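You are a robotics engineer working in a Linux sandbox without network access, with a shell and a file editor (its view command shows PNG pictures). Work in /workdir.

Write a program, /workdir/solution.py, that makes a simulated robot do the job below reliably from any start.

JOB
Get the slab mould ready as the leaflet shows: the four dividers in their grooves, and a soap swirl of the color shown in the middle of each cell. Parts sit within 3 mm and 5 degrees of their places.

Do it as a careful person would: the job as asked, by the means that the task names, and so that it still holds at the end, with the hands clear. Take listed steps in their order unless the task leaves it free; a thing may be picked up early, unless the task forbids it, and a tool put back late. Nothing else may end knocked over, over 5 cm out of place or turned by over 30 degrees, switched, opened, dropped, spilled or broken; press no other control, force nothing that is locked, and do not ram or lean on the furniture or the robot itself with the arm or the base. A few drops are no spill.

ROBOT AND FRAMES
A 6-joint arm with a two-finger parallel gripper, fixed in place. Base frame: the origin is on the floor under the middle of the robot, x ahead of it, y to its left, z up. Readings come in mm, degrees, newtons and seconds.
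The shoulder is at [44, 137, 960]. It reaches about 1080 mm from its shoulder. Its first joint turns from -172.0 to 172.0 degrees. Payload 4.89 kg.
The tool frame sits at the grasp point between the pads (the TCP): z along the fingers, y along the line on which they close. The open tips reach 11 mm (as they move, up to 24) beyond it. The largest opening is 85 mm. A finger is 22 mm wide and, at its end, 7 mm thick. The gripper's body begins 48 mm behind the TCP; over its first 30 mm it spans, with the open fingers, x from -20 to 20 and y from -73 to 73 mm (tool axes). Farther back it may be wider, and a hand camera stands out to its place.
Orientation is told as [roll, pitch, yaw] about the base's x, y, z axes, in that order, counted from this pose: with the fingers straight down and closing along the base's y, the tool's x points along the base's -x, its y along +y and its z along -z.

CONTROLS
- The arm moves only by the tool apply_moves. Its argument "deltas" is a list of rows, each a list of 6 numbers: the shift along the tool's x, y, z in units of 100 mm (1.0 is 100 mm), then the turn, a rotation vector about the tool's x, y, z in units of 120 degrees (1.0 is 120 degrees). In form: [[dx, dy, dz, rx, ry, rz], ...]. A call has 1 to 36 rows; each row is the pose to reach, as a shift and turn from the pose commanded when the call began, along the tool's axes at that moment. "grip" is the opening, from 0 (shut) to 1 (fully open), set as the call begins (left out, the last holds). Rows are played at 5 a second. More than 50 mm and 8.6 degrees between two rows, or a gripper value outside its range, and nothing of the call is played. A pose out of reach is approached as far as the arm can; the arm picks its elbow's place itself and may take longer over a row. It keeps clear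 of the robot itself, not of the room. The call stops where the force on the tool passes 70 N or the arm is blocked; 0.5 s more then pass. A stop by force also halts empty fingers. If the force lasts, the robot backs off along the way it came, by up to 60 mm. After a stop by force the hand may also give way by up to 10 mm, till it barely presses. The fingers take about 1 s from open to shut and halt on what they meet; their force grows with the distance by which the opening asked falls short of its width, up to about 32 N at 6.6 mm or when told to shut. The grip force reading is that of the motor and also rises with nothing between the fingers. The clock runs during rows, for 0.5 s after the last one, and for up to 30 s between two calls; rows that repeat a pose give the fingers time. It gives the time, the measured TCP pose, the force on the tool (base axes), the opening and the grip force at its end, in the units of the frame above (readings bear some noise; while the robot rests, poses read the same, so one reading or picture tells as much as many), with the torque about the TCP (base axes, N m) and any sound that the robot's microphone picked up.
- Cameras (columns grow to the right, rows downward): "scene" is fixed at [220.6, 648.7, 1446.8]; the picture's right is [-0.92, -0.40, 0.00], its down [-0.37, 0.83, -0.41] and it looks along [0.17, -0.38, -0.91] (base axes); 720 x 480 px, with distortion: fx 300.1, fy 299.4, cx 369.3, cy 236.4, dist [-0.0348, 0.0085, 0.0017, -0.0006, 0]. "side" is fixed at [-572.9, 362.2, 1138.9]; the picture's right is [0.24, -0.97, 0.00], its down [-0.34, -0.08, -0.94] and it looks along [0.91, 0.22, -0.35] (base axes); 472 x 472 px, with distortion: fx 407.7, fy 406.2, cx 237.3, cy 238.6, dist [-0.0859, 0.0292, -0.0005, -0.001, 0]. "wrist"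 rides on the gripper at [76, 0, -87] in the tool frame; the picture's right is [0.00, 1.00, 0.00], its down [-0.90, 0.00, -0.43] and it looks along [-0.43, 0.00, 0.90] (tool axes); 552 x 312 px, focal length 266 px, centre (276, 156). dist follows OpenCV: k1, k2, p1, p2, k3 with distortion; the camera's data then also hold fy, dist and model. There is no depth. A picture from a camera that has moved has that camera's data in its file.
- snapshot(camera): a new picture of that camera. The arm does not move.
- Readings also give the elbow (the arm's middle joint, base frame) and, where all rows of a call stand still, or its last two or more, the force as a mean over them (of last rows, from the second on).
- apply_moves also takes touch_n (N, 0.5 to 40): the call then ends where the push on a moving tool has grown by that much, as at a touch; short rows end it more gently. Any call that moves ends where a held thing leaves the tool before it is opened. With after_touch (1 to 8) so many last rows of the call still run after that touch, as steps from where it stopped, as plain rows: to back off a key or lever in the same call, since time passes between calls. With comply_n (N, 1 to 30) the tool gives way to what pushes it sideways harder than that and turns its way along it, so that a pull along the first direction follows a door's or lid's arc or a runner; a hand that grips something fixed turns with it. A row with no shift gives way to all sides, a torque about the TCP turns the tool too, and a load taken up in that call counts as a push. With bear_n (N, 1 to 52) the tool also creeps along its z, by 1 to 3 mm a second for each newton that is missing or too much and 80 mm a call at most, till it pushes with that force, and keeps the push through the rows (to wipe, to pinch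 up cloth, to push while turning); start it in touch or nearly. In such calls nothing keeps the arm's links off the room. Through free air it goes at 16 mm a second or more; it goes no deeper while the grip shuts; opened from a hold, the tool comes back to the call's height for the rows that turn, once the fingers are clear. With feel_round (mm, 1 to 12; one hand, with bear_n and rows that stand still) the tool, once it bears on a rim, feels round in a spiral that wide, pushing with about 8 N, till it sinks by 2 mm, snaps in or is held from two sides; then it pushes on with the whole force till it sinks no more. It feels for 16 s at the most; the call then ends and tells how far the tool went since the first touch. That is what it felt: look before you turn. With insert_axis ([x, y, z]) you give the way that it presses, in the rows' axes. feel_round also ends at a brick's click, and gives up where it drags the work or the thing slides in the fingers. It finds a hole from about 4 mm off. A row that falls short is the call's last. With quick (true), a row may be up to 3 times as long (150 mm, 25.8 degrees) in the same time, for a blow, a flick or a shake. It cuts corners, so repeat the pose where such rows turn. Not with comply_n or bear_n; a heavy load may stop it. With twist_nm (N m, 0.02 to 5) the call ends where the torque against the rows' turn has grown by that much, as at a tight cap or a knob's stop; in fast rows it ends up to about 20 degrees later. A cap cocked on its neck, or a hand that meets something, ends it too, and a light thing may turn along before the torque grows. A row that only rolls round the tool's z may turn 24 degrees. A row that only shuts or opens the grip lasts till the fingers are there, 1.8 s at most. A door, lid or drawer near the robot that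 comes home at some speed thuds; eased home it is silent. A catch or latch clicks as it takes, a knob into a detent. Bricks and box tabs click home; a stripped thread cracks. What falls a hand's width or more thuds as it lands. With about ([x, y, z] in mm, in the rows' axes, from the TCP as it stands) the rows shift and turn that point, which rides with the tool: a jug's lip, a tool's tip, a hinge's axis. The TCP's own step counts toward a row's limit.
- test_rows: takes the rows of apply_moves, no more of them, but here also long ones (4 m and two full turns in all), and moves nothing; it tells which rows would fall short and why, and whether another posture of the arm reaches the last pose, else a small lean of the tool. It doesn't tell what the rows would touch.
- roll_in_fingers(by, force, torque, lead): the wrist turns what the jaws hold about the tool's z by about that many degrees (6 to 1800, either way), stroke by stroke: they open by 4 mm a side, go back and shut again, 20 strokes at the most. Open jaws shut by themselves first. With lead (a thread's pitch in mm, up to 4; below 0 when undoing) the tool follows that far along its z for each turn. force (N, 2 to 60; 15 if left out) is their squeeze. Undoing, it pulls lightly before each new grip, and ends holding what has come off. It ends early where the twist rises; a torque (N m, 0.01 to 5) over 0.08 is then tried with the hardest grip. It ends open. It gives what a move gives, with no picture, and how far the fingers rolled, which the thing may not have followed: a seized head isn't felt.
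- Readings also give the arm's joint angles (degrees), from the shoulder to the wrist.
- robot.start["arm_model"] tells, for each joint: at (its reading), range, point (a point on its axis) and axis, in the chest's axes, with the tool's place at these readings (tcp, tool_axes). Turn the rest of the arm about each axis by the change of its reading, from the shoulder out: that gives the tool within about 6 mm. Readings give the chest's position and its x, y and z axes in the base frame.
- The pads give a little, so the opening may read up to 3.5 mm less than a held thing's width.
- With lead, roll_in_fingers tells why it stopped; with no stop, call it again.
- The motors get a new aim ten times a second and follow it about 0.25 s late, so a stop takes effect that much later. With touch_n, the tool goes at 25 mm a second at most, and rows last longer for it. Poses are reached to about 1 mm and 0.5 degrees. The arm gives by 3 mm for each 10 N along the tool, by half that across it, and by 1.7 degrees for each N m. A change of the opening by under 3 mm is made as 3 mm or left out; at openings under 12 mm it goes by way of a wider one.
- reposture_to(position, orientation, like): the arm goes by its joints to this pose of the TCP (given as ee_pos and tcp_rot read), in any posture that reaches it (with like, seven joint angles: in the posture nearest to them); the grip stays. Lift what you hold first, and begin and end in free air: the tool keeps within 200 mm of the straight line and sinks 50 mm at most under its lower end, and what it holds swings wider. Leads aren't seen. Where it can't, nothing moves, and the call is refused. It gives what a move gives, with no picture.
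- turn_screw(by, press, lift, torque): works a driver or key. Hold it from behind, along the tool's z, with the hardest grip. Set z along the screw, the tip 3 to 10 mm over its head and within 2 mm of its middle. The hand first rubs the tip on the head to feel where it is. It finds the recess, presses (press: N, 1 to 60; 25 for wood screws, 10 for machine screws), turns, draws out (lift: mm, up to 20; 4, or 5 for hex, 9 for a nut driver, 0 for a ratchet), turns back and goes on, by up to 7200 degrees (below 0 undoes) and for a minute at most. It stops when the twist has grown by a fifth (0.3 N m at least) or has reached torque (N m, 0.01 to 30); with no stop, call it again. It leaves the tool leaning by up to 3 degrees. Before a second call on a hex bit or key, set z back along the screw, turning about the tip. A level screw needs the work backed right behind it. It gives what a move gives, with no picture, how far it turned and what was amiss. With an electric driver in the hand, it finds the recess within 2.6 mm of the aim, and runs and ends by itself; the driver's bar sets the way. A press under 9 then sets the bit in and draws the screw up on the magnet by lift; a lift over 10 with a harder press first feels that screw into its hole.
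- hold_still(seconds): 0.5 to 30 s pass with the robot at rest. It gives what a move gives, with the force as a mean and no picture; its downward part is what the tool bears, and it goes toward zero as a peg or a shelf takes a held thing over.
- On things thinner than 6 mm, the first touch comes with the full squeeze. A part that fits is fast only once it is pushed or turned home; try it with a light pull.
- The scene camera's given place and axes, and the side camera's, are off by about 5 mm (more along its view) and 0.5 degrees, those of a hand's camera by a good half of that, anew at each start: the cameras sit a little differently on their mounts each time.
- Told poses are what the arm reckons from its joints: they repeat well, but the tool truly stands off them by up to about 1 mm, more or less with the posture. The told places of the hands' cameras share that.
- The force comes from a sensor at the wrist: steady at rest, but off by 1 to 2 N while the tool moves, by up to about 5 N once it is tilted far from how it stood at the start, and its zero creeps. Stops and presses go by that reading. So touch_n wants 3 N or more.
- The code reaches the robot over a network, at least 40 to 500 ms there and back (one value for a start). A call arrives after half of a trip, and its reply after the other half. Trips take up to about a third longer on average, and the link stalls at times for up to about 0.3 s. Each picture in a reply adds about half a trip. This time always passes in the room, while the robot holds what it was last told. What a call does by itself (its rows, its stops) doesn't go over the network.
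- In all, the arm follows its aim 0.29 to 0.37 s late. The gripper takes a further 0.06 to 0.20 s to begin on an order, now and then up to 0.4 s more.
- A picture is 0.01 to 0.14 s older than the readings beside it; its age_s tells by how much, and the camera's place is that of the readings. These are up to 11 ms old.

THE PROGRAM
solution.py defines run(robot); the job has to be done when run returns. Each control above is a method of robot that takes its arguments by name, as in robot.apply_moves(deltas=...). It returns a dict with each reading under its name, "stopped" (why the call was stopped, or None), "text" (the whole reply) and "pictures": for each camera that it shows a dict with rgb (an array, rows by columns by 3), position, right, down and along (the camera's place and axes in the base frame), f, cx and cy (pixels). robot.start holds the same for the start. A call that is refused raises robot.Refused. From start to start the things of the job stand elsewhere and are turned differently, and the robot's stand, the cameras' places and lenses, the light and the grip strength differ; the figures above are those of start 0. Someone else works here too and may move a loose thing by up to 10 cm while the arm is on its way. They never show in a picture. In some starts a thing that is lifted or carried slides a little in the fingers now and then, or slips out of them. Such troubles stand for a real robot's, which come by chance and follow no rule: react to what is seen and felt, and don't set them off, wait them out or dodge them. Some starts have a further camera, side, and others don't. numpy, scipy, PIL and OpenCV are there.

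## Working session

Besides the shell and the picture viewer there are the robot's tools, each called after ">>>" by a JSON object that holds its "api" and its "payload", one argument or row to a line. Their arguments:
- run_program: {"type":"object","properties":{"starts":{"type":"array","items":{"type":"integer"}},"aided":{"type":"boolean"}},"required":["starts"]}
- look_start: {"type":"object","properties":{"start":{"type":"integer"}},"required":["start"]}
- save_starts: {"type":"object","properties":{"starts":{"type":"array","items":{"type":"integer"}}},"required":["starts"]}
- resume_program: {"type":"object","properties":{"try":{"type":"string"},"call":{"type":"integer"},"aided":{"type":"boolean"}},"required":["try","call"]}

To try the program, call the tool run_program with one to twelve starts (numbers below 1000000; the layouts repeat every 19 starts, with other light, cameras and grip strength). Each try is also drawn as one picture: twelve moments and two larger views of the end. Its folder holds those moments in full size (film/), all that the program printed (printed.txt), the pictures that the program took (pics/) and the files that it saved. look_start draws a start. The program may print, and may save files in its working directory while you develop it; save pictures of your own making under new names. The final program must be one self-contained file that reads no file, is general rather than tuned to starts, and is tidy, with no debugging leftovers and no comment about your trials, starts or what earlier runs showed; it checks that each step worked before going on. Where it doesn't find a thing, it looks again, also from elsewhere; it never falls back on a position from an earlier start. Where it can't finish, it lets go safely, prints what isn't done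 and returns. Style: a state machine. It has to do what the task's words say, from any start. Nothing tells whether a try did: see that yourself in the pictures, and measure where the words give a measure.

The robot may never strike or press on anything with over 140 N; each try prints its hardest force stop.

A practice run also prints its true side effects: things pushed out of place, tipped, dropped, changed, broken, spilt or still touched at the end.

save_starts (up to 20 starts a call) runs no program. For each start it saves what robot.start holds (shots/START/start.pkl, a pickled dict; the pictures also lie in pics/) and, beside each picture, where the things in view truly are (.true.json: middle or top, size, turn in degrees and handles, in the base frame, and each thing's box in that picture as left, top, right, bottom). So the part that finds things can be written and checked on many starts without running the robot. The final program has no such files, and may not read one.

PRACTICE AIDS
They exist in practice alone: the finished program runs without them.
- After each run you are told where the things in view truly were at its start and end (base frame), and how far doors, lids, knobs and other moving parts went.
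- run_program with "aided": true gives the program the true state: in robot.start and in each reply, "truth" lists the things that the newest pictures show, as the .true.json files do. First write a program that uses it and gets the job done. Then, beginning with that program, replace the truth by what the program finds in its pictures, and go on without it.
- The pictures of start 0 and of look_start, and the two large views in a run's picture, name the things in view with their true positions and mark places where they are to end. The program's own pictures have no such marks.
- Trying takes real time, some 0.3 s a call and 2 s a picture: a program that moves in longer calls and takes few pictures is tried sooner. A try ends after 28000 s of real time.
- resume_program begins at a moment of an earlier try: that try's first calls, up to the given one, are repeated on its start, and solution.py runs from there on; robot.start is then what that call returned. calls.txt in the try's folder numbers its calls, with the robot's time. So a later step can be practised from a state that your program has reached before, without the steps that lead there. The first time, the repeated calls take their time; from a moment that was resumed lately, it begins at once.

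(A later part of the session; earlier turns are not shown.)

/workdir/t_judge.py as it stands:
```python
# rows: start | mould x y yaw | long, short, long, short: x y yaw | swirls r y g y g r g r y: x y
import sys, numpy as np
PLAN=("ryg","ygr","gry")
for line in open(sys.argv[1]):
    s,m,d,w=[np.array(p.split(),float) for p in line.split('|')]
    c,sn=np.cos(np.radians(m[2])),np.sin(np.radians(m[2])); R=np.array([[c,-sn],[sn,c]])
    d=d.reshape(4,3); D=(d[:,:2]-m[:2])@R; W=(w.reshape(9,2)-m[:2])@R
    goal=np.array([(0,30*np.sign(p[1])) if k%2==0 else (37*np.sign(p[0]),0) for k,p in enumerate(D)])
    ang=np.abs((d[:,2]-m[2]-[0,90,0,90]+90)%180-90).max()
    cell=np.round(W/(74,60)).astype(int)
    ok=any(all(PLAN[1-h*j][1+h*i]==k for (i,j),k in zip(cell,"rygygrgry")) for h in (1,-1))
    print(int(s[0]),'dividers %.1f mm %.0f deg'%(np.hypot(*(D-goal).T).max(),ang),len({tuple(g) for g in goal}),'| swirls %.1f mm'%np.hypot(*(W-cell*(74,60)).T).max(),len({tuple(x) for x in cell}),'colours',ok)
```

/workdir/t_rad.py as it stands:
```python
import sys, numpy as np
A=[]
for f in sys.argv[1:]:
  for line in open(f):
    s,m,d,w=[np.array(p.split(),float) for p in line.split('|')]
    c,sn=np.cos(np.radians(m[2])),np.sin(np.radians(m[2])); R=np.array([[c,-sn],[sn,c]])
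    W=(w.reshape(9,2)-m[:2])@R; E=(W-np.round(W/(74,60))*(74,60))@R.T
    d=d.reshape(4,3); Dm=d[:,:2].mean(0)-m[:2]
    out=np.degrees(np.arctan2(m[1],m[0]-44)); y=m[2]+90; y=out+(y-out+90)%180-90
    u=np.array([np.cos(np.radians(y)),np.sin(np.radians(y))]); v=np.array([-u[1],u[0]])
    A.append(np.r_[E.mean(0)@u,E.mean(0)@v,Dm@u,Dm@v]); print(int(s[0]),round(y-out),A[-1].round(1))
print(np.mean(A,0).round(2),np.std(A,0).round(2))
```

>>> {"api": "run_program", "payload": {
  "starts": [87,88,89,90,91,92,93,94,95,96,97,98]
}}

```text
start 87: the program ran to its end; ended at 550 s after 277 calls; force stops 0; side effects: none; picture: runs/044_start87/film.png
truly, at the start (base frame, mm): slab mould middle [296.0, 682.0, 758.0], turned -83.0 degrees; long divider middle [9.0, 680.0, 766.0], turned 75.0 degrees; short divider middle [-88.0, 706.0, 766.0], turned 75.0 degrees; long divider middle [57.0, 668.0, 766.0], turned 75.0 degrees; short divider middle [-39.0, 693.0, 766.0], turned 75.0 degrees; red soap swirl middle [480.0, 572.0, 757.0], turned -99.0 degrees; yellow soap swirl middle [466.0, 638.0, 757.0], turned 121.0 degrees; green soap swirl middle [501.0, 721.0, 757.0], turned -5.0 degrees; yellow soap swirl middle [559.0, 628.0, 757.0], turned 42.0 degrees; green soap swirl middle [573.0, 709.0, 757.0], turned 89.0 degrees; red soap swirl middle [545.0, 555.0, 757.0], turned 136.0 degrees; green soap swirl middle [634.0, 699.0, 757.0], turned -177.0 degrees; red soap swirl middle [612.0, 545.0, 757.0], turned -130.0 degrees; yellow soap swirl middle [628.0, 623.0, 757.0], turned -83.0 degrees; swirl board middle [558.0, 632.0, 743.0], turned -9.0 degrees
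truly, at the end (base frame, mm): slab mould middle [296.0, 682.0, 758.0], turned -83.0 degrees; long divider middle [266.0, 678.0, 771.0], turned 97.0 degrees; short divider middle [301.0, 646.0, 771.0], turned 7.0 degrees; long divider middle [326.0, 685.0, 771.0], turned 97.0 degrees; short divider middle [291.0, 719.0, 771.0], turned 7.0 degrees; red soap swirl middle [236.0, 675.0, 762.0], turned -130.0 degrees; yellow soap swirl middle [245.0, 601.0, 762.0], turned 84.0 degrees; green soap swirl middle [227.0, 749.0, 762.0], turned -50.0 degrees; yellow soap swirl middle [287.0, 756.0, 762.0], turned 7.0 degrees; green soap swirl middle [295.0, 682.0, 762.0], turned 51.0 degrees; red soap swirl middle [305.0, 608.0, 762.0], turned 111.0 degrees; green soap swirl middle [364.0, 616.0, 762.0], turned 151.0 degrees; red soap swirl middle [347.0, 763.0, 762.0], turned -160.0 degrees; yellow soap swirl middle [355.0, 690.0, 762.0], turned -112.0 degrees; swirl board middle [558.0, 632.0, 743.0], turned -9.0 degrees; slab mould leaflet middle [342.0, 1001.0, 873.0], turned 3.0 degrees
The mould is ready: four dividers and nine swirls are in place.

start 88: the program ran to its end; ended at 695 s after 287 calls; force stops 0; side effects: none; picture: runs/044_start88/film.png
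truly, at the start (base frame, mm): slab mould middle [300.0, 596.0, 758.0], turned 3.0 degrees; long divider middle [-31.0, 585.0, 766.0], turned 77.0 degrees; short divider middle [-128.0, 609.0, 766.0], turned 77.0 degrees; long divider middle [18.0, 574.0, 766.0], turned 77.0 degrees; short divider middle [-79.0, 597.0, 766.0], turned 77.0 degrees; red soap swirl middle [471.0, 444.0, 755.0], turned 173.0 degrees; yellow soap swirl middle [526.0, 504.0, 757.0], turned -51.0 degrees; green soap swirl middle [538.0, 586.0, 757.0], turned -4.0 degrees; yellow soap swirl middle [598.0, 494.0, 757.0], turned 43.0 degrees; green soap swirl middle [610.0, 575.0, 757.0], turned 90.0 degrees; red soap swirl middle [585.0, 421.0, 757.0], turned 137.0 degrees; green soap swirl middle [671.0, 566.0, 757.0], turned -176.0 degrees; red soap swirl middle [652.0, 412.0, 757.0], turned -129.0 degrees; yellow soap swirl middle [666.0, 490.0, 757.0], turned -82.0 degrees; divider board middle [-55.0, 591.0, 749.0], turned -13.0 degrees; slab mould leaflet middle [270.0, 945.0, 873.0], turned -18.0 degrees
truly, at the end (base frame, mm): slab mould middle [300.0, 596.0, 758.0], turned 3.0 degrees; long divider middle [302.0, 566.0, 771.0], turned 3.0 degrees; short divider middle [263.0, 594.0, 771.0], turned 93.0 degrees; long divider middle [299.0, 626.0, 771.0], turned 3.0 degrees; short divider middle [337.0, 598.0, 771.0], turned 93.0 degrees; red soap swirl middle [224.0, 653.0, 762.0], turned -87.0 degrees; yellow soap swirl middle [226.0, 593.0, 762.0], turned 3.0 degrees; green soap swirl middle [229.0, 534.0, 762.0], turned 46.0 degrees; yellow soap swirl middle [297.0, 656.0, 762.0], turned 110.0 degrees; green soap swirl middle [300.0, 597.0, 762.0], turned 146.0 degrees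; red soap swirl middle [303.0, 537.0, 762.0], turned -165.0 degrees; green soap swirl middle [371.0, 659.0, 762.0], turned -89.0 degrees; red soap swirl middle [374.0, 600.0, 762.0], turned -61.0 degrees; yellow soap swirl middle [377.0, 539.0, 762.0], turned -21.0 degrees; swirl board middle [596.0, 498.0, 743.0], turned -8.0 degrees; slab mould leaflet middle [270.0, 945.0, 873.0], turned -18.0 degrees
A swirl has left the fingers; looking for it.
A swirl has left the fingers; looking for it.
The mould is ready: four dividers and nine swirls are in place.

start 89: the program ran to its end; ended at 553 s after 269 calls; force stops 0; side effects: none; picture: runs/044_start89/film.png
truly, at the start (base frame, mm): slab mould middle [313.0, 543.0, 758.0], turned 78.0 degrees; long divider middle [24.0, 457.0, 766.0], turned 74.0 degrees; short divider middle [-72.0, 485.0, 766.0], turned 74.0 degrees; long divider middle [72.0, 443.0, 766.0], turned 74.0 degrees; short divider middle [-24.0, 471.0, 766.0], turned 74.0 degrees; red soap swirl middle [603.0, 372.0, 757.0], turned -86.0 degrees; yellow soap swirl middle [551.0, 434.0, 756.0], turned -85.0 degrees; green soap swirl middle [591.0, 521.0, 757.0], turned 8.0 degrees; yellow soap swirl middle [668.0, 444.0, 757.0], turned 55.0 degrees; green soap swirl middle [663.0, 526.0, 757.0], turned 102.0 degrees; red soap swirl middle [671.0, 369.0, 757.0], turned 149.0 degrees; green soap swirl middle [726.0, 529.0, 757.0], turned -164.0 degrees; red soap swirl middle [738.0, 375.0, 757.0], turned -117.0 degrees; yellow soap swirl middle [736.0, 454.0, 757.0], turned -70.0 degrees; swirl board middle [666.0, 447.0, 743.0], turned 4.0 degrees
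truly, at the end (base frame, mm): slab mould middle [313.0, 543.0, 758.0], turned 78.0 degrees; long divider middle [283.0, 549.0, 771.0], turned 78.0 degrees; short divider middle [305.0, 507.0, 771.0], turned -12.0 degrees; long divider middle [342.0, 537.0, 771.0], turned 78.0 degrees; short divider middle [320.0, 579.0, 771.0], turned -12.0 degrees; red soap swirl middle [255.0, 555.0, 762.0], turned -143.0 degrees; yellow soap swirl middle [238.0, 483.0, 762.0], turned -101.0 degrees; green soap swirl middle [270.0, 628.0, 762.0], turned -37.0 degrees; yellow soap swirl middle [328.0, 615.0, 762.0], turned 17.0 degrees; green soap swirl middle [314.0, 543.0, 762.0], turned 63.0 degrees; red soap swirl middle [298.0, 470.0, 762.0], turned 116.0 degrees; green soap swirl middle [356.0, 458.0, 762.0], turned 153.0 degrees; red soap swirl middle [387.0, 603.0, 762.0], turned -151.0 degrees; yellow soap swirl middle [372.0, 531.0, 762.0], turned -102.0 degrees; divider board middle [0.0, 464.0, 749.0], turned -16.0 degrees; slab mould leaflet middle [440.0, 924.0, 873.0], turned 7.0 degrees
The mould is ready: four dividers and nine swirls are in place.

start 90: the program ran to its end; ended at 599 s after 278 calls; force stops 0; side effects: none; picture: runs/044_start90/film.png
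truly, at the start (base frame, mm): slab mould middle [618.0, 354.0, 758.0], turned -94.0 degrees; long divider middle [419.0, 565.0, 766.0], turned 54.0 degrees; short divider middle [338.0, 623.0, 766.0], turned 54.0 degrees; long divider middle [460.0, 535.0, 766.0], turned 54.0 degrees; short divider middle [379.0, 594.0, 766.0], turned 54.0 degrees; red soap swirl middle [687.0, 118.0, 757.0], turned -135.0 degrees; yellow soap swirl middle [732.0, 168.0, 757.0], turned -88.0 degrees; green soap swirl middle [791.0, 225.0, 757.0], turned -41.0 degrees; yellow soap swirl middle [784.0, 116.0, 757.0], turned 6.0 degrees; green soap swirl middle [842.0, 174.0, 757.0], turned 53.0 degrees; red soap swirl middle [729.0, 65.0, 757.0], turned 100.0 degrees; green soap swirl middle [907.0, 97.0, 757.0], turned -81.0 degrees; red soap swirl middle [777.0, 19.0, 757.0], turned -166.0 degrees; yellow soap swirl middle [836.0, 72.0, 757.0], turned -119.0 degrees
truly, at the end (base frame, mm): slab mould middle [618.0, 354.0, 758.0], turned -94.0 degrees; long divider middle [588.0, 356.0, 771.0], turned 86.0 degrees; short divider middle [616.0, 317.0, 771.0], turned -4.0 degrees; long divider middle [648.0, 351.0, 771.0], turned 86.0 degrees; short divider middle [621.0, 391.0, 771.0], turned -4.0 degrees; red soap swirl middle [559.0, 358.0, 762.0], turned -145.0 degrees; yellow soap swirl middle [623.0, 427.0, 762.0], turned -94.0 degrees; green soap swirl middle [619.0, 354.0, 762.0], turned -52.0 degrees; yellow soap swirl middle [553.0, 284.0, 762.0], turned 4.0 degrees; green soap swirl middle [565.0, 432.0, 762.0], turned 41.0 degrees; red soap swirl middle [683.0, 423.0, 762.0], turned 106.0 degrees; green soap swirl middle [672.0, 275.0, 762.0], turned -87.0 degrees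; red soap swirl middle [613.0, 280.0, 762.0], turned -156.0 degrees; yellow soap swirl middle [678.0, 349.0, 762.0], turned -147.0 degrees; slab mould leaflet middle [868.0, 534.0, 873.0], turned -48.0 degrees; swirl board middle [785.0, 120.0, 743.0], turned -45.0 degrees
A divider does not sit true in the fingers; taking it anew.
A swirl has left the fingers; looking for it.
The mould is ready: four dividers and nine swirls are in place.

start 91: the program ran to its end; ended at 659 s after 284 calls; force stops 0; side effects: none; picture: runs/044_start91/film.png
truly, at the start (base frame, mm): slab mould middle [515.0, 275.0, 758.0], turned -34.0 degrees; long divider middle [304.0, 448.0, 766.0], turned 46.0 degrees; short divider middle [232.0, 517.0, 766.0], turned 46.0 degrees; long divider middle [340.0, 414.0, 766.0], turned 46.0 degrees; short divider middle [268.0, 482.0, 766.0], turned 46.0 degrees; red soap swirl middle [585.0, -5.0, 757.0], turned -143.0 degrees; yellow soap swirl middle [637.0, 37.0, 757.0], turned -96.0 degrees; green soap swirl middle [704.0, 85.0, 757.0], turned -49.0 degrees; yellow soap swirl middle [680.0, -21.0, 757.0], turned -2.0 degrees; green soap swirl middle [747.0, 27.0, 757.0], turned 45.0 degrees; red soap swirl middle [619.0, -64.0, 757.0], turned 92.0 degrees; green soap swirl middle [783.0, -24.0, 757.0], turned 139.0 degrees; red soap swirl middle [684.0, -129.0, 757.0], turned 122.0 degrees; yellow soap swirl middle [725.0, -73.0, 757.0], turned -127.0 degrees; swirl board middle [682.0, -18.0, 743.0], turned -53.0 degrees
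truly, at the end (base frame, mm): slab mould middle [515.0, 275.0, 758.0], turned -34.0 degrees; long divider middle [498.0, 251.0, 771.0], turned -34.0 degrees; short divider middle [485.0, 296.0, 771.0], turned 56.0 degrees; long divider middle [532.0, 300.0, 771.0], turned -34.0 degrees; short divider middle [546.0, 255.0, 771.0], turned 56.0 degrees; red soap swirl middle [488.0, 367.0, 762.0], turned -76.0 degrees; yellow soap swirl middle [453.0, 317.0, 762.0], turned -26.0 degrees; green soap swirl middle [420.0, 267.0, 762.0], turned 15.0 degrees; yellow soap swirl middle [549.0, 324.0, 762.0], turned 69.0 degrees; green soap swirl middle [516.0, 275.0, 762.0], turned 103.0 degrees; red soap swirl middle [481.0, 227.0, 762.0], turned 171.0 degrees; green soap swirl middle [610.0, 283.0, 762.0], turned -151.0 degrees; red soap swirl middle [576.0, 234.0, 762.0], turned -163.0 degrees; yellow soap swirl middle [542.0, 183.0, 762.0], turned -107.0 degrees; slab mould leaflet middle [816.0, 398.0, 873.0], turned -46.0 degrees; divider board middle [286.0, 465.0, 749.0], turned -44.0 degrees
The mould is ready: four dividers and nine swirls are in place.

start 92: the program ran to its end; ended at 561 s after 274 calls; force stops 0; side effects: none; picture: runs/044_start92/film.png
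truly, at the start (base frame, mm): slab mould middle [342.0, 593.0, 758.0], turned 6.0 degrees; long divider middle [20.0, 533.0, 766.0], turned 101.0 degrees; short divider middle [-78.0, 514.0, 766.0], turned 101.0 degrees; long divider middle [69.0, 543.0, 766.0], turned 101.0 degrees; short divider middle [-29.0, 524.0, 766.0], turned 101.0 degrees; red soap swirl middle [544.0, 454.0, 757.0], turned -101.0 degrees; yellow soap swirl middle [554.0, 521.0, 757.0], turned -54.0 degrees; green soap swirl middle [570.0, 602.0, 757.0], turned -7.0 degrees; yellow soap swirl middle [625.0, 507.0, 757.0], turned 40.0 degrees; green soap swirl middle [641.0, 588.0, 757.0], turned 87.0 degrees; red soap swirl middle [609.0, 435.0, 757.0], turned 134.0 degrees; green soap swirl middle [702.0, 575.0, 757.0], turned -179.0 degrees; red soap swirl middle [675.0, 423.0, 757.0], turned -132.0 degrees; yellow soap swirl middle [693.0, 500.0, 757.0], turned -85.0 degrees; divider board middle [-5.0, 528.0, 749.0], turned 11.0 degrees
truly, at the end (base frame, mm): slab mould middle [342.0, 593.0, 758.0], turned 6.0 degrees; long divider middle [346.0, 564.0, 771.0], turned 6.0 degrees; short divider middle [305.0, 590.0, 771.0], turned 96.0 degrees; long divider middle [339.0, 624.0, 771.0], turned 6.0 degrees; short divider middle [379.0, 598.0, 771.0], turned 96.0 degrees; red soap swirl middle [262.0, 644.0, 762.0], turned -37.0 degrees; yellow soap swirl middle [269.0, 584.0, 762.0], turned 5.0 degrees; green soap swirl middle [342.0, 594.0, 762.0], turned 48.0 degrees; yellow soap swirl middle [336.0, 652.0, 762.0], turned 98.0 degrees; green soap swirl middle [275.0, 527.0, 762.0], turned 148.0 degrees; red soap swirl middle [348.0, 534.0, 762.0], turned -153.0 degrees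; green soap swirl middle [409.0, 660.0, 762.0], turned -114.0 degrees; red soap swirl middle [415.0, 602.0, 762.0], turned -59.0 degrees; yellow soap swirl middle [422.0, 541.0, 762.0], turned -62.0 degrees; slab mould leaflet middle [440.0, 874.0, 873.0], turned 9.0 degrees; swirl board middle [624.0, 511.0, 743.0], turned -11.0 degrees
The mould is ready: four dividers and nine swirls are in place.

start 93: the program ran to its end; ended at 649 s after 321 calls; force stops 0; side effects: none; picture: runs/044_start93/film.png
truly, at the start (base frame, mm): slab mould middle [378.0, 590.0, 758.0], turned 21.0 degrees; long divider middle [67.0, 573.0, 766.0], turned 70.0 degrees; short divider middle [-27.0, 607.0, 766.0], turned 70.0 degrees; long divider middle [114.0, 556.0, 766.0], turned 70.0 degrees; short divider middle [20.0, 590.0, 766.0], turned 70.0 degrees; red soap swirl middle [593.0, 484.0, 757.0], turned -94.0 degrees; yellow soap swirl middle [595.0, 551.0, 757.0], turned -47.0 degrees; green soap swirl middle [603.0, 633.0, 757.0], turned 0.0 degrees; yellow soap swirl middle [668.0, 546.0, 757.0], turned 47.0 degrees; green soap swirl middle [675.0, 627.0, 757.0], turned 94.0 degrees; red soap swirl middle [660.0, 472.0, 757.0], turned 141.0 degrees; green soap swirl middle [785.0, 598.0, 756.0], turned 130.0 degrees; red soap swirl middle [727.0, 467.0, 757.0], turned -125.0 degrees; yellow soap swirl middle [737.0, 546.0, 757.0], turned -78.0 degrees; divider board middle [44.0, 581.0, 749.0], turned -20.0 degrees
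truly, at the end (base frame, mm): slab mould middle [379.0, 591.0, 758.0], turned 21.0 degrees; long divider middle [390.0, 563.0, 771.0], turned 21.0 degrees; short divider middle [344.0, 577.0, 771.0], turned 111.0 degrees; long divider middle [368.0, 619.0, 771.0], turned 21.0 degrees; short divider middle [413.0, 604.0, 771.0], turned 111.0 degrees; red soap swirl middle [288.0, 621.0, 762.0], turned -10.0 degrees; yellow soap swirl middle [309.0, 565.0, 762.0], turned 30.0 degrees; green soap swirl middle [331.0, 509.0, 762.0], turned 72.0 degrees; yellow soap swirl middle [357.0, 647.0, 762.0], turned 123.0 degrees; green soap swirl middle [378.0, 591.0, 762.0], turned 168.0 degrees; red soap swirl middle [400.0, 535.0, 762.0], turned -137.0 degrees; green soap swirl middle [426.0, 673.0, 762.0], turned -113.0 degrees; red soap swirl middle [447.0, 618.0, 762.0], turned -39.0 degrees; yellow soap swirl middle [469.0, 561.0, 762.0], turned 9.0 degrees; swirl board middle [666.0, 550.0, 743.0], turned -4.0 degrees; slab mould leaflet middle [500.0, 933.0, 873.0], turned 0.0 degrees
The mould is ready: four dividers and nine swirls are in place.

start 94: the program ran to its end; ended at 673 s after 286 calls; force stops 0; side effects: none; picture: runs/044_start94/film.png
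truly, at the start (base frame, mm): slab mould middle [523.0, 290.0, 758.0], turned -53.0 degrees; long divider middle [288.0, 409.0, 766.0], turned 44.0 degrees; short divider middle [219.0, 481.0, 766.0], turned 44.0 degrees; long divider middle [323.0, 373.0, 766.0], turned 44.0 degrees; short divider middle [254.0, 445.0, 766.0], turned 44.0 degrees; red soap swirl middle [620.0, 86.0, 757.0], turned -147.0 degrees; yellow soap swirl middle [675.0, 126.0, 757.0], turned -100.0 degrees; green soap swirl middle [711.0, 207.0, 755.0], turned 36.0 degrees; yellow soap swirl middle [715.0, 65.0, 757.0], turned -6.0 degrees; green soap swirl middle [784.0, 110.0, 757.0], turned 41.0 degrees; red soap swirl middle [652.0, 26.0, 757.0], turned 88.0 degrees; green soap swirl middle [818.0, 57.0, 757.0], turned 135.0 degrees; red soap swirl middle [734.0, -59.0, 755.0], turned -21.0 degrees; yellow soap swirl middle [757.0, 11.0, 757.0], turned -131.0 degrees
truly, at the end (base frame, mm): slab mould middle [523.0, 290.0, 758.0], turned -53.0 degrees; long divider middle [499.0, 272.0, 771.0], turned -53.0 degrees; short divider middle [501.0, 320.0, 771.0], turned 37.0 degrees; long divider middle [547.0, 308.0, 771.0], turned -53.0 degrees; short divider middle [546.0, 260.0, 771.0], turned 37.0 degrees; red soap swirl middle [527.0, 385.0, 762.0], turned -101.0 degrees; yellow soap swirl middle [478.0, 348.0, 762.0], turned -64.0 degrees; green soap swirl middle [431.0, 313.0, 762.0], turned 130.0 degrees; yellow soap swirl middle [572.0, 325.0, 762.0], turned 34.0 degrees; green soap swirl middle [523.0, 290.0, 762.0], turned 82.0 degrees; red soap swirl middle [476.0, 254.0, 762.0], turned 131.0 degrees; green soap swirl middle [616.0, 266.0, 762.0], turned 172.0 degrees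; red soap swirl middle [567.0, 231.0, 762.0], turned 71.0 degrees; yellow soap swirl middle [519.0, 194.0, 762.0], turned -82.0 degrees; divider board middle [271.0, 427.0, 749.0], turned -46.0 degrees; swirl board middle [717.0, 69.0, 743.0], turned -57.0 degrees
The mould is ready: four dividers and nine swirls are in place.

start 95: the program ran to its end; ended at 581 s after 266 calls; force stops 0; side effects: none; picture: runs/044_start95/film.png
truly, at the start (base frame, mm): slab mould middle [265.0, 642.0, 758.0], turned 13.0 degrees; long divider middle [-4.0, 547.0, 766.0], turned 80.0 degrees; short divider middle [-102.0, 565.0, 766.0], turned 80.0 degrees; long divider middle [46.0, 538.0, 766.0], turned 80.0 degrees; short divider middle [-53.0, 556.0, 766.0], turned 80.0 degrees; red soap swirl middle [501.0, 591.0, 757.0], turned -115.0 degrees; yellow soap swirl middle [512.0, 652.0, 757.0], turned -41.0 degrees; green soap swirl middle [562.0, 728.0, 757.0], turned -21.0 degrees; yellow soap swirl middle [593.0, 623.0, 757.0], turned 26.0 degrees; green soap swirl middle [627.0, 697.0, 757.0], turned 73.0 degrees; red soap swirl middle [560.0, 556.0, 757.0], turned 120.0 degrees; green soap swirl middle [684.0, 671.0, 757.0], turned 167.0 degrees; red soap swirl middle [621.0, 529.0, 757.0], turned -146.0 degrees; yellow soap swirl middle [657.0, 600.0, 757.0], turned -99.0 degrees; swirl board middle [592.0, 627.0, 743.0], turned -25.0 degrees; divider board middle [-28.0, 551.0, 749.0], turned -10.0 degrees
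truly, at the end (base frame, mm): slab mould middle [265.0, 642.0, 758.0], turned 13.0 degrees; long divider middle [272.0, 613.0, 771.0], turned 13.0 degrees; short divider middle [228.0, 634.0, 771.0], turned 103.0 degrees; long divider middle [258.0, 671.0, 771.0], turned 13.0 degrees; short divider middle [301.0, 651.0, 771.0], turned 103.0 degrees; red soap swirl middle [180.0, 683.0, 762.0], turned -56.0 degrees; yellow soap swirl middle [193.0, 625.0, 762.0], turned 22.0 degrees; green soap swirl middle [206.0, 567.0, 762.0], turned 35.0 degrees; yellow soap swirl middle [251.0, 700.0, 762.0], turned 91.0 degrees; green soap swirl middle [265.0, 643.0, 762.0], turned 130.0 degrees; red soap swirl middle [278.0, 584.0, 762.0], turned -171.0 degrees; green soap swirl middle [323.0, 718.0, 762.0], turned -124.0 degrees; red soap swirl middle [336.0, 659.0, 762.0], turned -71.0 degrees; yellow soap swirl middle [351.0, 600.0, 762.0], turned -41.0 degrees; slab mould leaflet middle [270.0, 951.0, 873.0], turned -9.0 degrees; divider board middle [-28.0, 551.0, 749.0], turned -10.0 degrees
The mould is ready: four dividers and nine swirls are in place.

start 96: the program ran to its end; ended at 577 s after 299 calls; force stops 0; side effects: none; picture: runs/044_start96/film.png
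truly, at the start (base frame, mm): slab mould middle [360.0, 686.0, 758.0], turned -163.0 degrees; long divider middle [78.0, 643.0, 766.0], turned 84.0 degrees; short divider middle [-22.0, 654.0, 766.0], turned 84.0 degrees; long divider middle [127.0, 637.0, 766.0], turned 84.0 degrees; short divider middle [28.0, 648.0, 766.0], turned 84.0 degrees; red soap swirl middle [594.0, 593.0, 757.0], turned -109.0 degrees; yellow soap swirl middle [613.0, 657.0, 757.0], turned -62.0 degrees; green soap swirl middle [598.0, 724.0, 757.0], turned 54.0 degrees; yellow soap swirl middle [682.0, 633.0, 757.0], turned 32.0 degrees; green soap swirl middle [710.0, 710.0, 757.0], turned 79.0 degrees; red soap swirl middle [655.0, 564.0, 757.0], turned 126.0 degrees; green soap swirl middle [769.0, 688.0, 757.0], turned 173.0 degrees; red soap swirl middle [719.0, 542.0, 757.0], turned -140.0 degrees; yellow soap swirl middle [748.0, 615.0, 757.0], turned -93.0 degrees; divider board middle [53.0, 645.0, 749.0], turned -6.0 degrees
truly, at the end (base frame, mm): slab mould middle [360.0, 686.0, 758.0], turned -163.0 degrees; long divider middle [369.0, 657.0, 771.0], turned 17.0 degrees; short divider middle [325.0, 675.0, 771.0], turned 107.0 degrees; long divider middle [352.0, 715.0, 771.0], turned 17.0 degrees; short divider middle [396.0, 696.0, 771.0], turned 107.0 degrees; red soap swirl middle [273.0, 721.0, 762.0], turned -41.0 degrees; yellow soap swirl middle [290.0, 664.0, 762.0], turned 2.0 degrees; green soap swirl middle [308.0, 607.0, 762.0], turned 111.0 degrees; yellow soap swirl middle [343.0, 742.0, 762.0], turned 103.0 degrees; green soap swirl middle [360.0, 685.0, 762.0], turned 144.0 degrees; red soap swirl middle [377.0, 629.0, 762.0], turned -159.0 degrees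; green soap swirl middle [414.0, 765.0, 762.0], turned -129.0 degrees; red soap swirl middle [431.0, 707.0, 762.0], turned -65.0 degrees; yellow soap swirl middle [449.0, 649.0, 762.0], turned -24.0 degrees; divider board middle [53.0, 645.0, 749.0], turned -6.0 degrees; swirl board middle [681.0, 637.0, 743.0], turned -19.0 degrees
The mould is ready: four dividers and nine swirls are in place.

start 97: the program ran to its end; ended at 587 s after 286 calls; force stops 0; side effects: none; picture: runs/044_start97/film.png
truly, at the start (base frame, mm): slab mould middle [367.0, 693.0, 758.0], turned 0.0 degrees; long divider middle [85.0, 590.0, 766.0], turned 82.0 degrees; short divider middle [-14.0, 604.0, 766.0], turned 82.0 degrees; long divider middle [135.0, 583.0, 766.0], turned 82.0 degrees; short divider middle [36.0, 597.0, 766.0], turned 82.0 degrees; red soap swirl middle [562.0, 581.0, 757.0], turned 78.0 degrees; yellow soap swirl middle [571.0, 635.0, 757.0], turned -42.0 degrees; green soap swirl middle [570.0, 718.0, 757.0], turned 5.0 degrees; yellow soap swirl middle [643.0, 637.0, 757.0], turned 52.0 degrees; green soap swirl middle [642.0, 719.0, 757.0], turned 99.0 degrees; red soap swirl middle [642.0, 562.0, 757.0], turned 146.0 degrees; green soap swirl middle [728.0, 714.0, 757.0], turned -136.0 degrees; red soap swirl middle [710.0, 564.0, 757.0], turned -120.0 degrees; yellow soap swirl middle [733.0, 640.0, 757.0], turned -81.0 degrees; divider board middle [61.0, 593.0, 749.0], turned -8.0 degrees
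truly, at the end (base frame, mm): slab mould middle [367.0, 693.0, 758.0], turned 0.0 degrees; long divider middle [367.0, 663.0, 771.0], turned 0.0 degrees; short divider middle [329.0, 693.0, 771.0], turned 90.0 degrees; long divider middle [366.0, 723.0, 771.0], turned 0.0 degrees; short divider middle [404.0, 694.0, 771.0], turned 90.0 degrees; red soap swirl middle [292.0, 753.0, 762.0], turned 129.0 degrees; yellow soap swirl middle [293.0, 693.0, 762.0], turned 9.0 degrees; green soap swirl middle [293.0, 632.0, 762.0], turned 48.0 degrees; yellow soap swirl middle [366.0, 753.0, 762.0], turned 109.0 degrees; green soap swirl middle [366.0, 693.0, 762.0], turned 149.0 degrees; red soap swirl middle [366.0, 634.0, 762.0], turned -156.0 degrees; green soap swirl middle [440.0, 754.0, 762.0], turned -76.0 degrees; red soap swirl middle [440.0, 694.0, 762.0], turned -59.0 degrees; yellow soap swirl middle [441.0, 634.0, 762.0], turned -53.0 degrees; swirl board middle [641.0, 640.0, 743.0], turned 1.0 degrees; divider board middle [61.0, 593.0, 749.0], turned -8.0 degrees
A grasp at a swirl has missed; looking again.
The mould is ready: four dividers and nine swirls are in place.

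start 98: the program ran to its end; ended at 599 s after 273 calls; force stops 0; side effects: none; picture: runs/044_start98/film.png
truly, at the start (base frame, mm): slab mould middle [269.0, 630.0, 758.0], turned -81.0 degrees; long divider middle [-20.0, 649.0, 766.0], turned 99.0 degrees; short divider middle [-119.0, 634.0, 766.0], turned 99.0 degrees; long divider middle [29.0, 657.0, 766.0], turned 99.0 degrees; short divider middle [-69.0, 641.0, 766.0], turned 99.0 degrees; red soap swirl middle [537.0, 580.0, 757.0], turned -93.0 degrees; yellow soap swirl middle [538.0, 647.0, 757.0], turned -46.0 degrees; green soap swirl middle [544.0, 730.0, 757.0], turned 1.0 degrees; yellow soap swirl middle [611.0, 643.0, 757.0], turned 48.0 degrees; green soap swirl middle [617.0, 725.0, 757.0], turned 95.0 degrees; red soap swirl middle [604.0, 569.0, 757.0], turned 142.0 degrees; green soap swirl middle [679.0, 720.0, 757.0], turned -171.0 degrees; red soap swirl middle [671.0, 566.0, 757.0], turned -124.0 degrees; yellow soap swirl middle [679.0, 644.0, 757.0], turned -77.0 degrees
truly, at the end (base frame, mm): slab mould middle [269.0, 630.0, 758.0], turned -81.0 degrees; long divider middle [240.0, 625.0, 771.0], turned 99.0 degrees; short divider middle [275.0, 593.0, 771.0], turned 9.0 degrees; long divider middle [299.0, 634.0, 771.0], turned 99.0 degrees; short divider middle [264.0, 667.0, 771.0], turned 9.0 degrees; red soap swirl middle [211.0, 620.0, 762.0], turned -127.0 degrees; yellow soap swirl middle [221.0, 547.0, 762.0], turned -87.0 degrees; green soap swirl middle [269.0, 629.0, 762.0], turned -39.0 degrees; yellow soap swirl middle [256.0, 703.0, 762.0], turned 18.0 degrees; green soap swirl middle [199.0, 693.0, 762.0], turned 57.0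 degrees; red soap swirl middle [281.0, 557.0, 762.0], turned 118.0 degrees; green soap swirl middle [339.0, 566.0, 762.0], turned 154.0 degrees; red soap swirl middle [317.0, 712.0, 762.0], turned -145.0 degrees; yellow soap swirl middle [329.0, 639.0, 762.0], turned -106.0 degrees; divider board middle [-45.0, 645.0, 749.0], turned 9.0 degrees; swirl board middle [609.0, 647.0, 743.0], turned -3.0 degrees
The mould is ready: four dividers and nine swirls are in place.
```

```bash
cd /workdir && cat > v/r44.txt <<'EOF'
87|296 682 -83|266 678 97 301 646 7 326 685 97 291 719 7|236 675 245 601 227 749 287 756 295 682 305 608 364 616 347 763 355 690
88|300 596 3|302 566 3 263 594 93 299 626 3 337 598 93|224 653 226 593 229 534 297 656 300 597 303 537 371 659 374 600 377 539
89|313 543 78|283 549 78 305 507 -12 342 537 78 320 579 -12|255 555 238 483 270 628 328 615 314 543 298 470 356 458 387 603 372 531
90|618 354 -94|588 356 86 616 317 -4 648 351 86 621 391 -4|559 358 623 427 619 354 553 284 565 432 683 423 672 275 613 280 678 349
91|515 275 -34|498 251 -34 485 296 56 532 300 -34 546 255 56|488 367 453 317 420 267 549 324 516 275 481 227 610 283 576 234 542 183
92|342 593 6|346 564 6 305 590 96 339 624 6 379 598 96|262 644 269 584 342 594 336 652 275 527 348 534 409 660 415 602 422 541
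93|379 591 21|390 563 21 344 577 111 368 619 21 413 604 111|288 621 309 565 331 509 357 647 378 591 400 535 426 673 447 618 469 561
94|523 290 -53|499 272 -53 501 320 37 547 308 -53 546 260 37|527 385 478 348 431 313 572 325 523 290 476 254 616 266 567 231 519 194
95|265 642 13|272 613 13 228 634 103 258 671 13 301 651 103|180 683 193 625 206 567 251 700 265 643 278 584 323 718 336 659 351 600
96|360 686 -163|369 657 17 325 675 107 352 715 17 396 696 107|273 721 290 664 308 607 343 742 360 685 377 629 414 765 431 707 449 649
97|367 693 0|367 663 0 329 693 90 366 723 0 404 694 90|292 753 293 693 293 632 366 753 366 693 366 634 440 754 440 694 441 634
98|269 630 -81|240 625 99 275 593 9 299 634 99 264 667 9|211 620 221 547 269 629 256 703 199 693 281 557 339 566 317 712 329 639
EOF
python3 t_judge.py v/r44.txt; python3 t_rad.py v/r44.txt | tail -1; python3 t_bias.py 44 | cut -c1-70
```

```text
87 dividers 0.9 mm 0 deg 4 | swirls 1.0 mm 9 colours True
88 dividers 0.6 mm 0 deg 4 | swirls 1.8 mm 9 colours True
89 dividers 0.7 mm 0 deg 4 | swirls 1.0 mm 9 colours True
90 dividers 0.9 mm 0 deg 4 | swirls 1.7 mm 9 colours True
91 dividers 0.9 mm 0 deg 4 | swirls 1.8 mm 9 colours True
92 dividers 1.2 mm 0 deg 4 | swirls 1.4 mm 9 colours True
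93 dividers 0.9 mm 0 deg 4 | swirls 1.2 mm 9 colours True
94 dividers 0.9 mm 0 deg 4 | swirls 1.5 mm 9 colours True
95 dividers 1.0 mm 0 deg 4 | swirls 1.2 mm 9 colours True
96 dividers 1.0 mm 0 deg 4 | swirls 1.5 mm 9 colours True
97 dividers 1.0 mm 0 deg 4 | swirls 1.4 mm 9 colours True
98 dividers 0.9 mm 0 deg 4 | swirls 1.4 mm 9 colours True
[ 0.08 -0.01  0.16 -0.06] [0.31 0.38 0.39 0.27]
back 1 87 5 own max 0.79 own mean [-0.36  0.19] shift [ 0.1  -0.49] ro
back 1 88 5 own max 1.46 own mean [0.46 0.4 ] shift [-0.33  0.04] rot 
back 1 89 5 own max 1.01 own mean [ 0.39 -0.33] shift [-0.47  0.2 ] ro
back 1 90 5 own max 1.37 own mean [0.02 0.63] shift [ 0.4  -0.27] rot 
back 1 91 5 own max 1.35 own mean [0.09 0.07] shift [-0.21  0.11] rot 
back 1 92 5 own max 1.57 own mean [ 0.15 -0.36] shift [-0.14  0.47] ro
back 1 93 5 own max 1.43 own mean [0.15 0.59] shift [-0.73 -0.25] rot 
back 1 94 5 own max 1.34 own mean [0.05 0.06] shift [ 0.44 -0.15] rot 
back 1 95 5 own max 1.09 own mean [0.03 0.28] shift [-0.22 -0.13] rot 
back 1 96 5 own max 1.36 own mean [-0.47  0.52] shift [0.1  0.18] rot 
back 1 97 5 own max 0.98 own mean [-0.06  0.11] shift [-0.61  0.22] ro
back 1 98 5 own max 1.49 own mean [0.01 0.46] shift [ 0.44 -0.42] rot 
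resid sd 0.31495413272629685 (rounding alone 0.29); rms of shift,rot,s
```

```bash
cd /workdir && cmp solution.py v/release_d.py && diff v/release_b.py solution.py | grep '^>' | cut -c3-; grep -n -i -E "DBG|log\(|truth|open\(|pickle|json|start [0-9]|trial" solution.py | grep -v "np.log"
```

```text
def find_boards(view, mould):
    """Rough poses of what looks like a board beside the mould, as (name of its load, pose), best first."""
    for score, pose in find_outlines(view, at_height(mould, BOARD), 500.0, half, ((12.0, 1.0),), count=5):
        if score < 0.3 or warmth.size < 2000 or gap(pose, mould) < 180:
            yield "swirls", pose
        elif blue > 0.64 and green < 0.6:
            yield "dividers", pose
SPIRAL_START, SPIRAL_PITCH, SPIRAL_TURNS = 1.93, 4.04, 2.5
SPIRAL_HEIGHT = 11.7            # from a swirl's middle to the white line on its end
    end = np.sign(guess.axis @ (view.origin - guess.centre)) * SPIRAL_HEIGHT
        return sum(spiral_match(view, centre + np.sign(f) * SPIRAL_HEIGHT * axis, axis, 3.0)[0] ** 2
        self.mould, self.boards, self.ruled_out = None, {}, []
    def look_over(self, place):
        """A wide picture from high up."""
        yaw = outward(place)
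        return self.look_from(at_height(place, RIM + 370.0) - 200.0 * heading(yaw), yaw)

            view = self.look_over(guess)
            like = outward(guess) - 90 if self.mould is None else self.mould[3]
        """Looks for a board where it has not been taken to be yet: with the hand's camera, then the fixed ones."""
        if name in self.boards:
            self.ruled_out.append(self.boards[name])

            yield from map(self.look_over, self.sweep())

            for found, pose in find_boards(view, self.mould):
                if found == name and all(gap(pose, place) > 60 for place in self.ruled_out):
                    self.boards[name] = pose
                    return
        if not self.ruled_out:
            raise Stuck(f"the board with the {name} was not found")
        self.boards.pop(name, None)
        self.ruled_out = []
        self.find_board(name)
        views = [View(picture) for name, picture in self.robot.start["pictures"].items() if name != "wrist"]
        guesses = [guess for view in views for guess in find_mould(view, at_height(WORKSPACE, RIM), 600.0, count=2)]
        for view in views:
            for name, pose in find_boards(view, self.mould):
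                self.boards.setdefault(name, pose)
        if len(self.open_cells) == len(CELLS) and all(gap(s.centre, self.boards["swirls"]) > 170 for s in self.swirls):
            self.find_board("swirls")
            self.search = None
```

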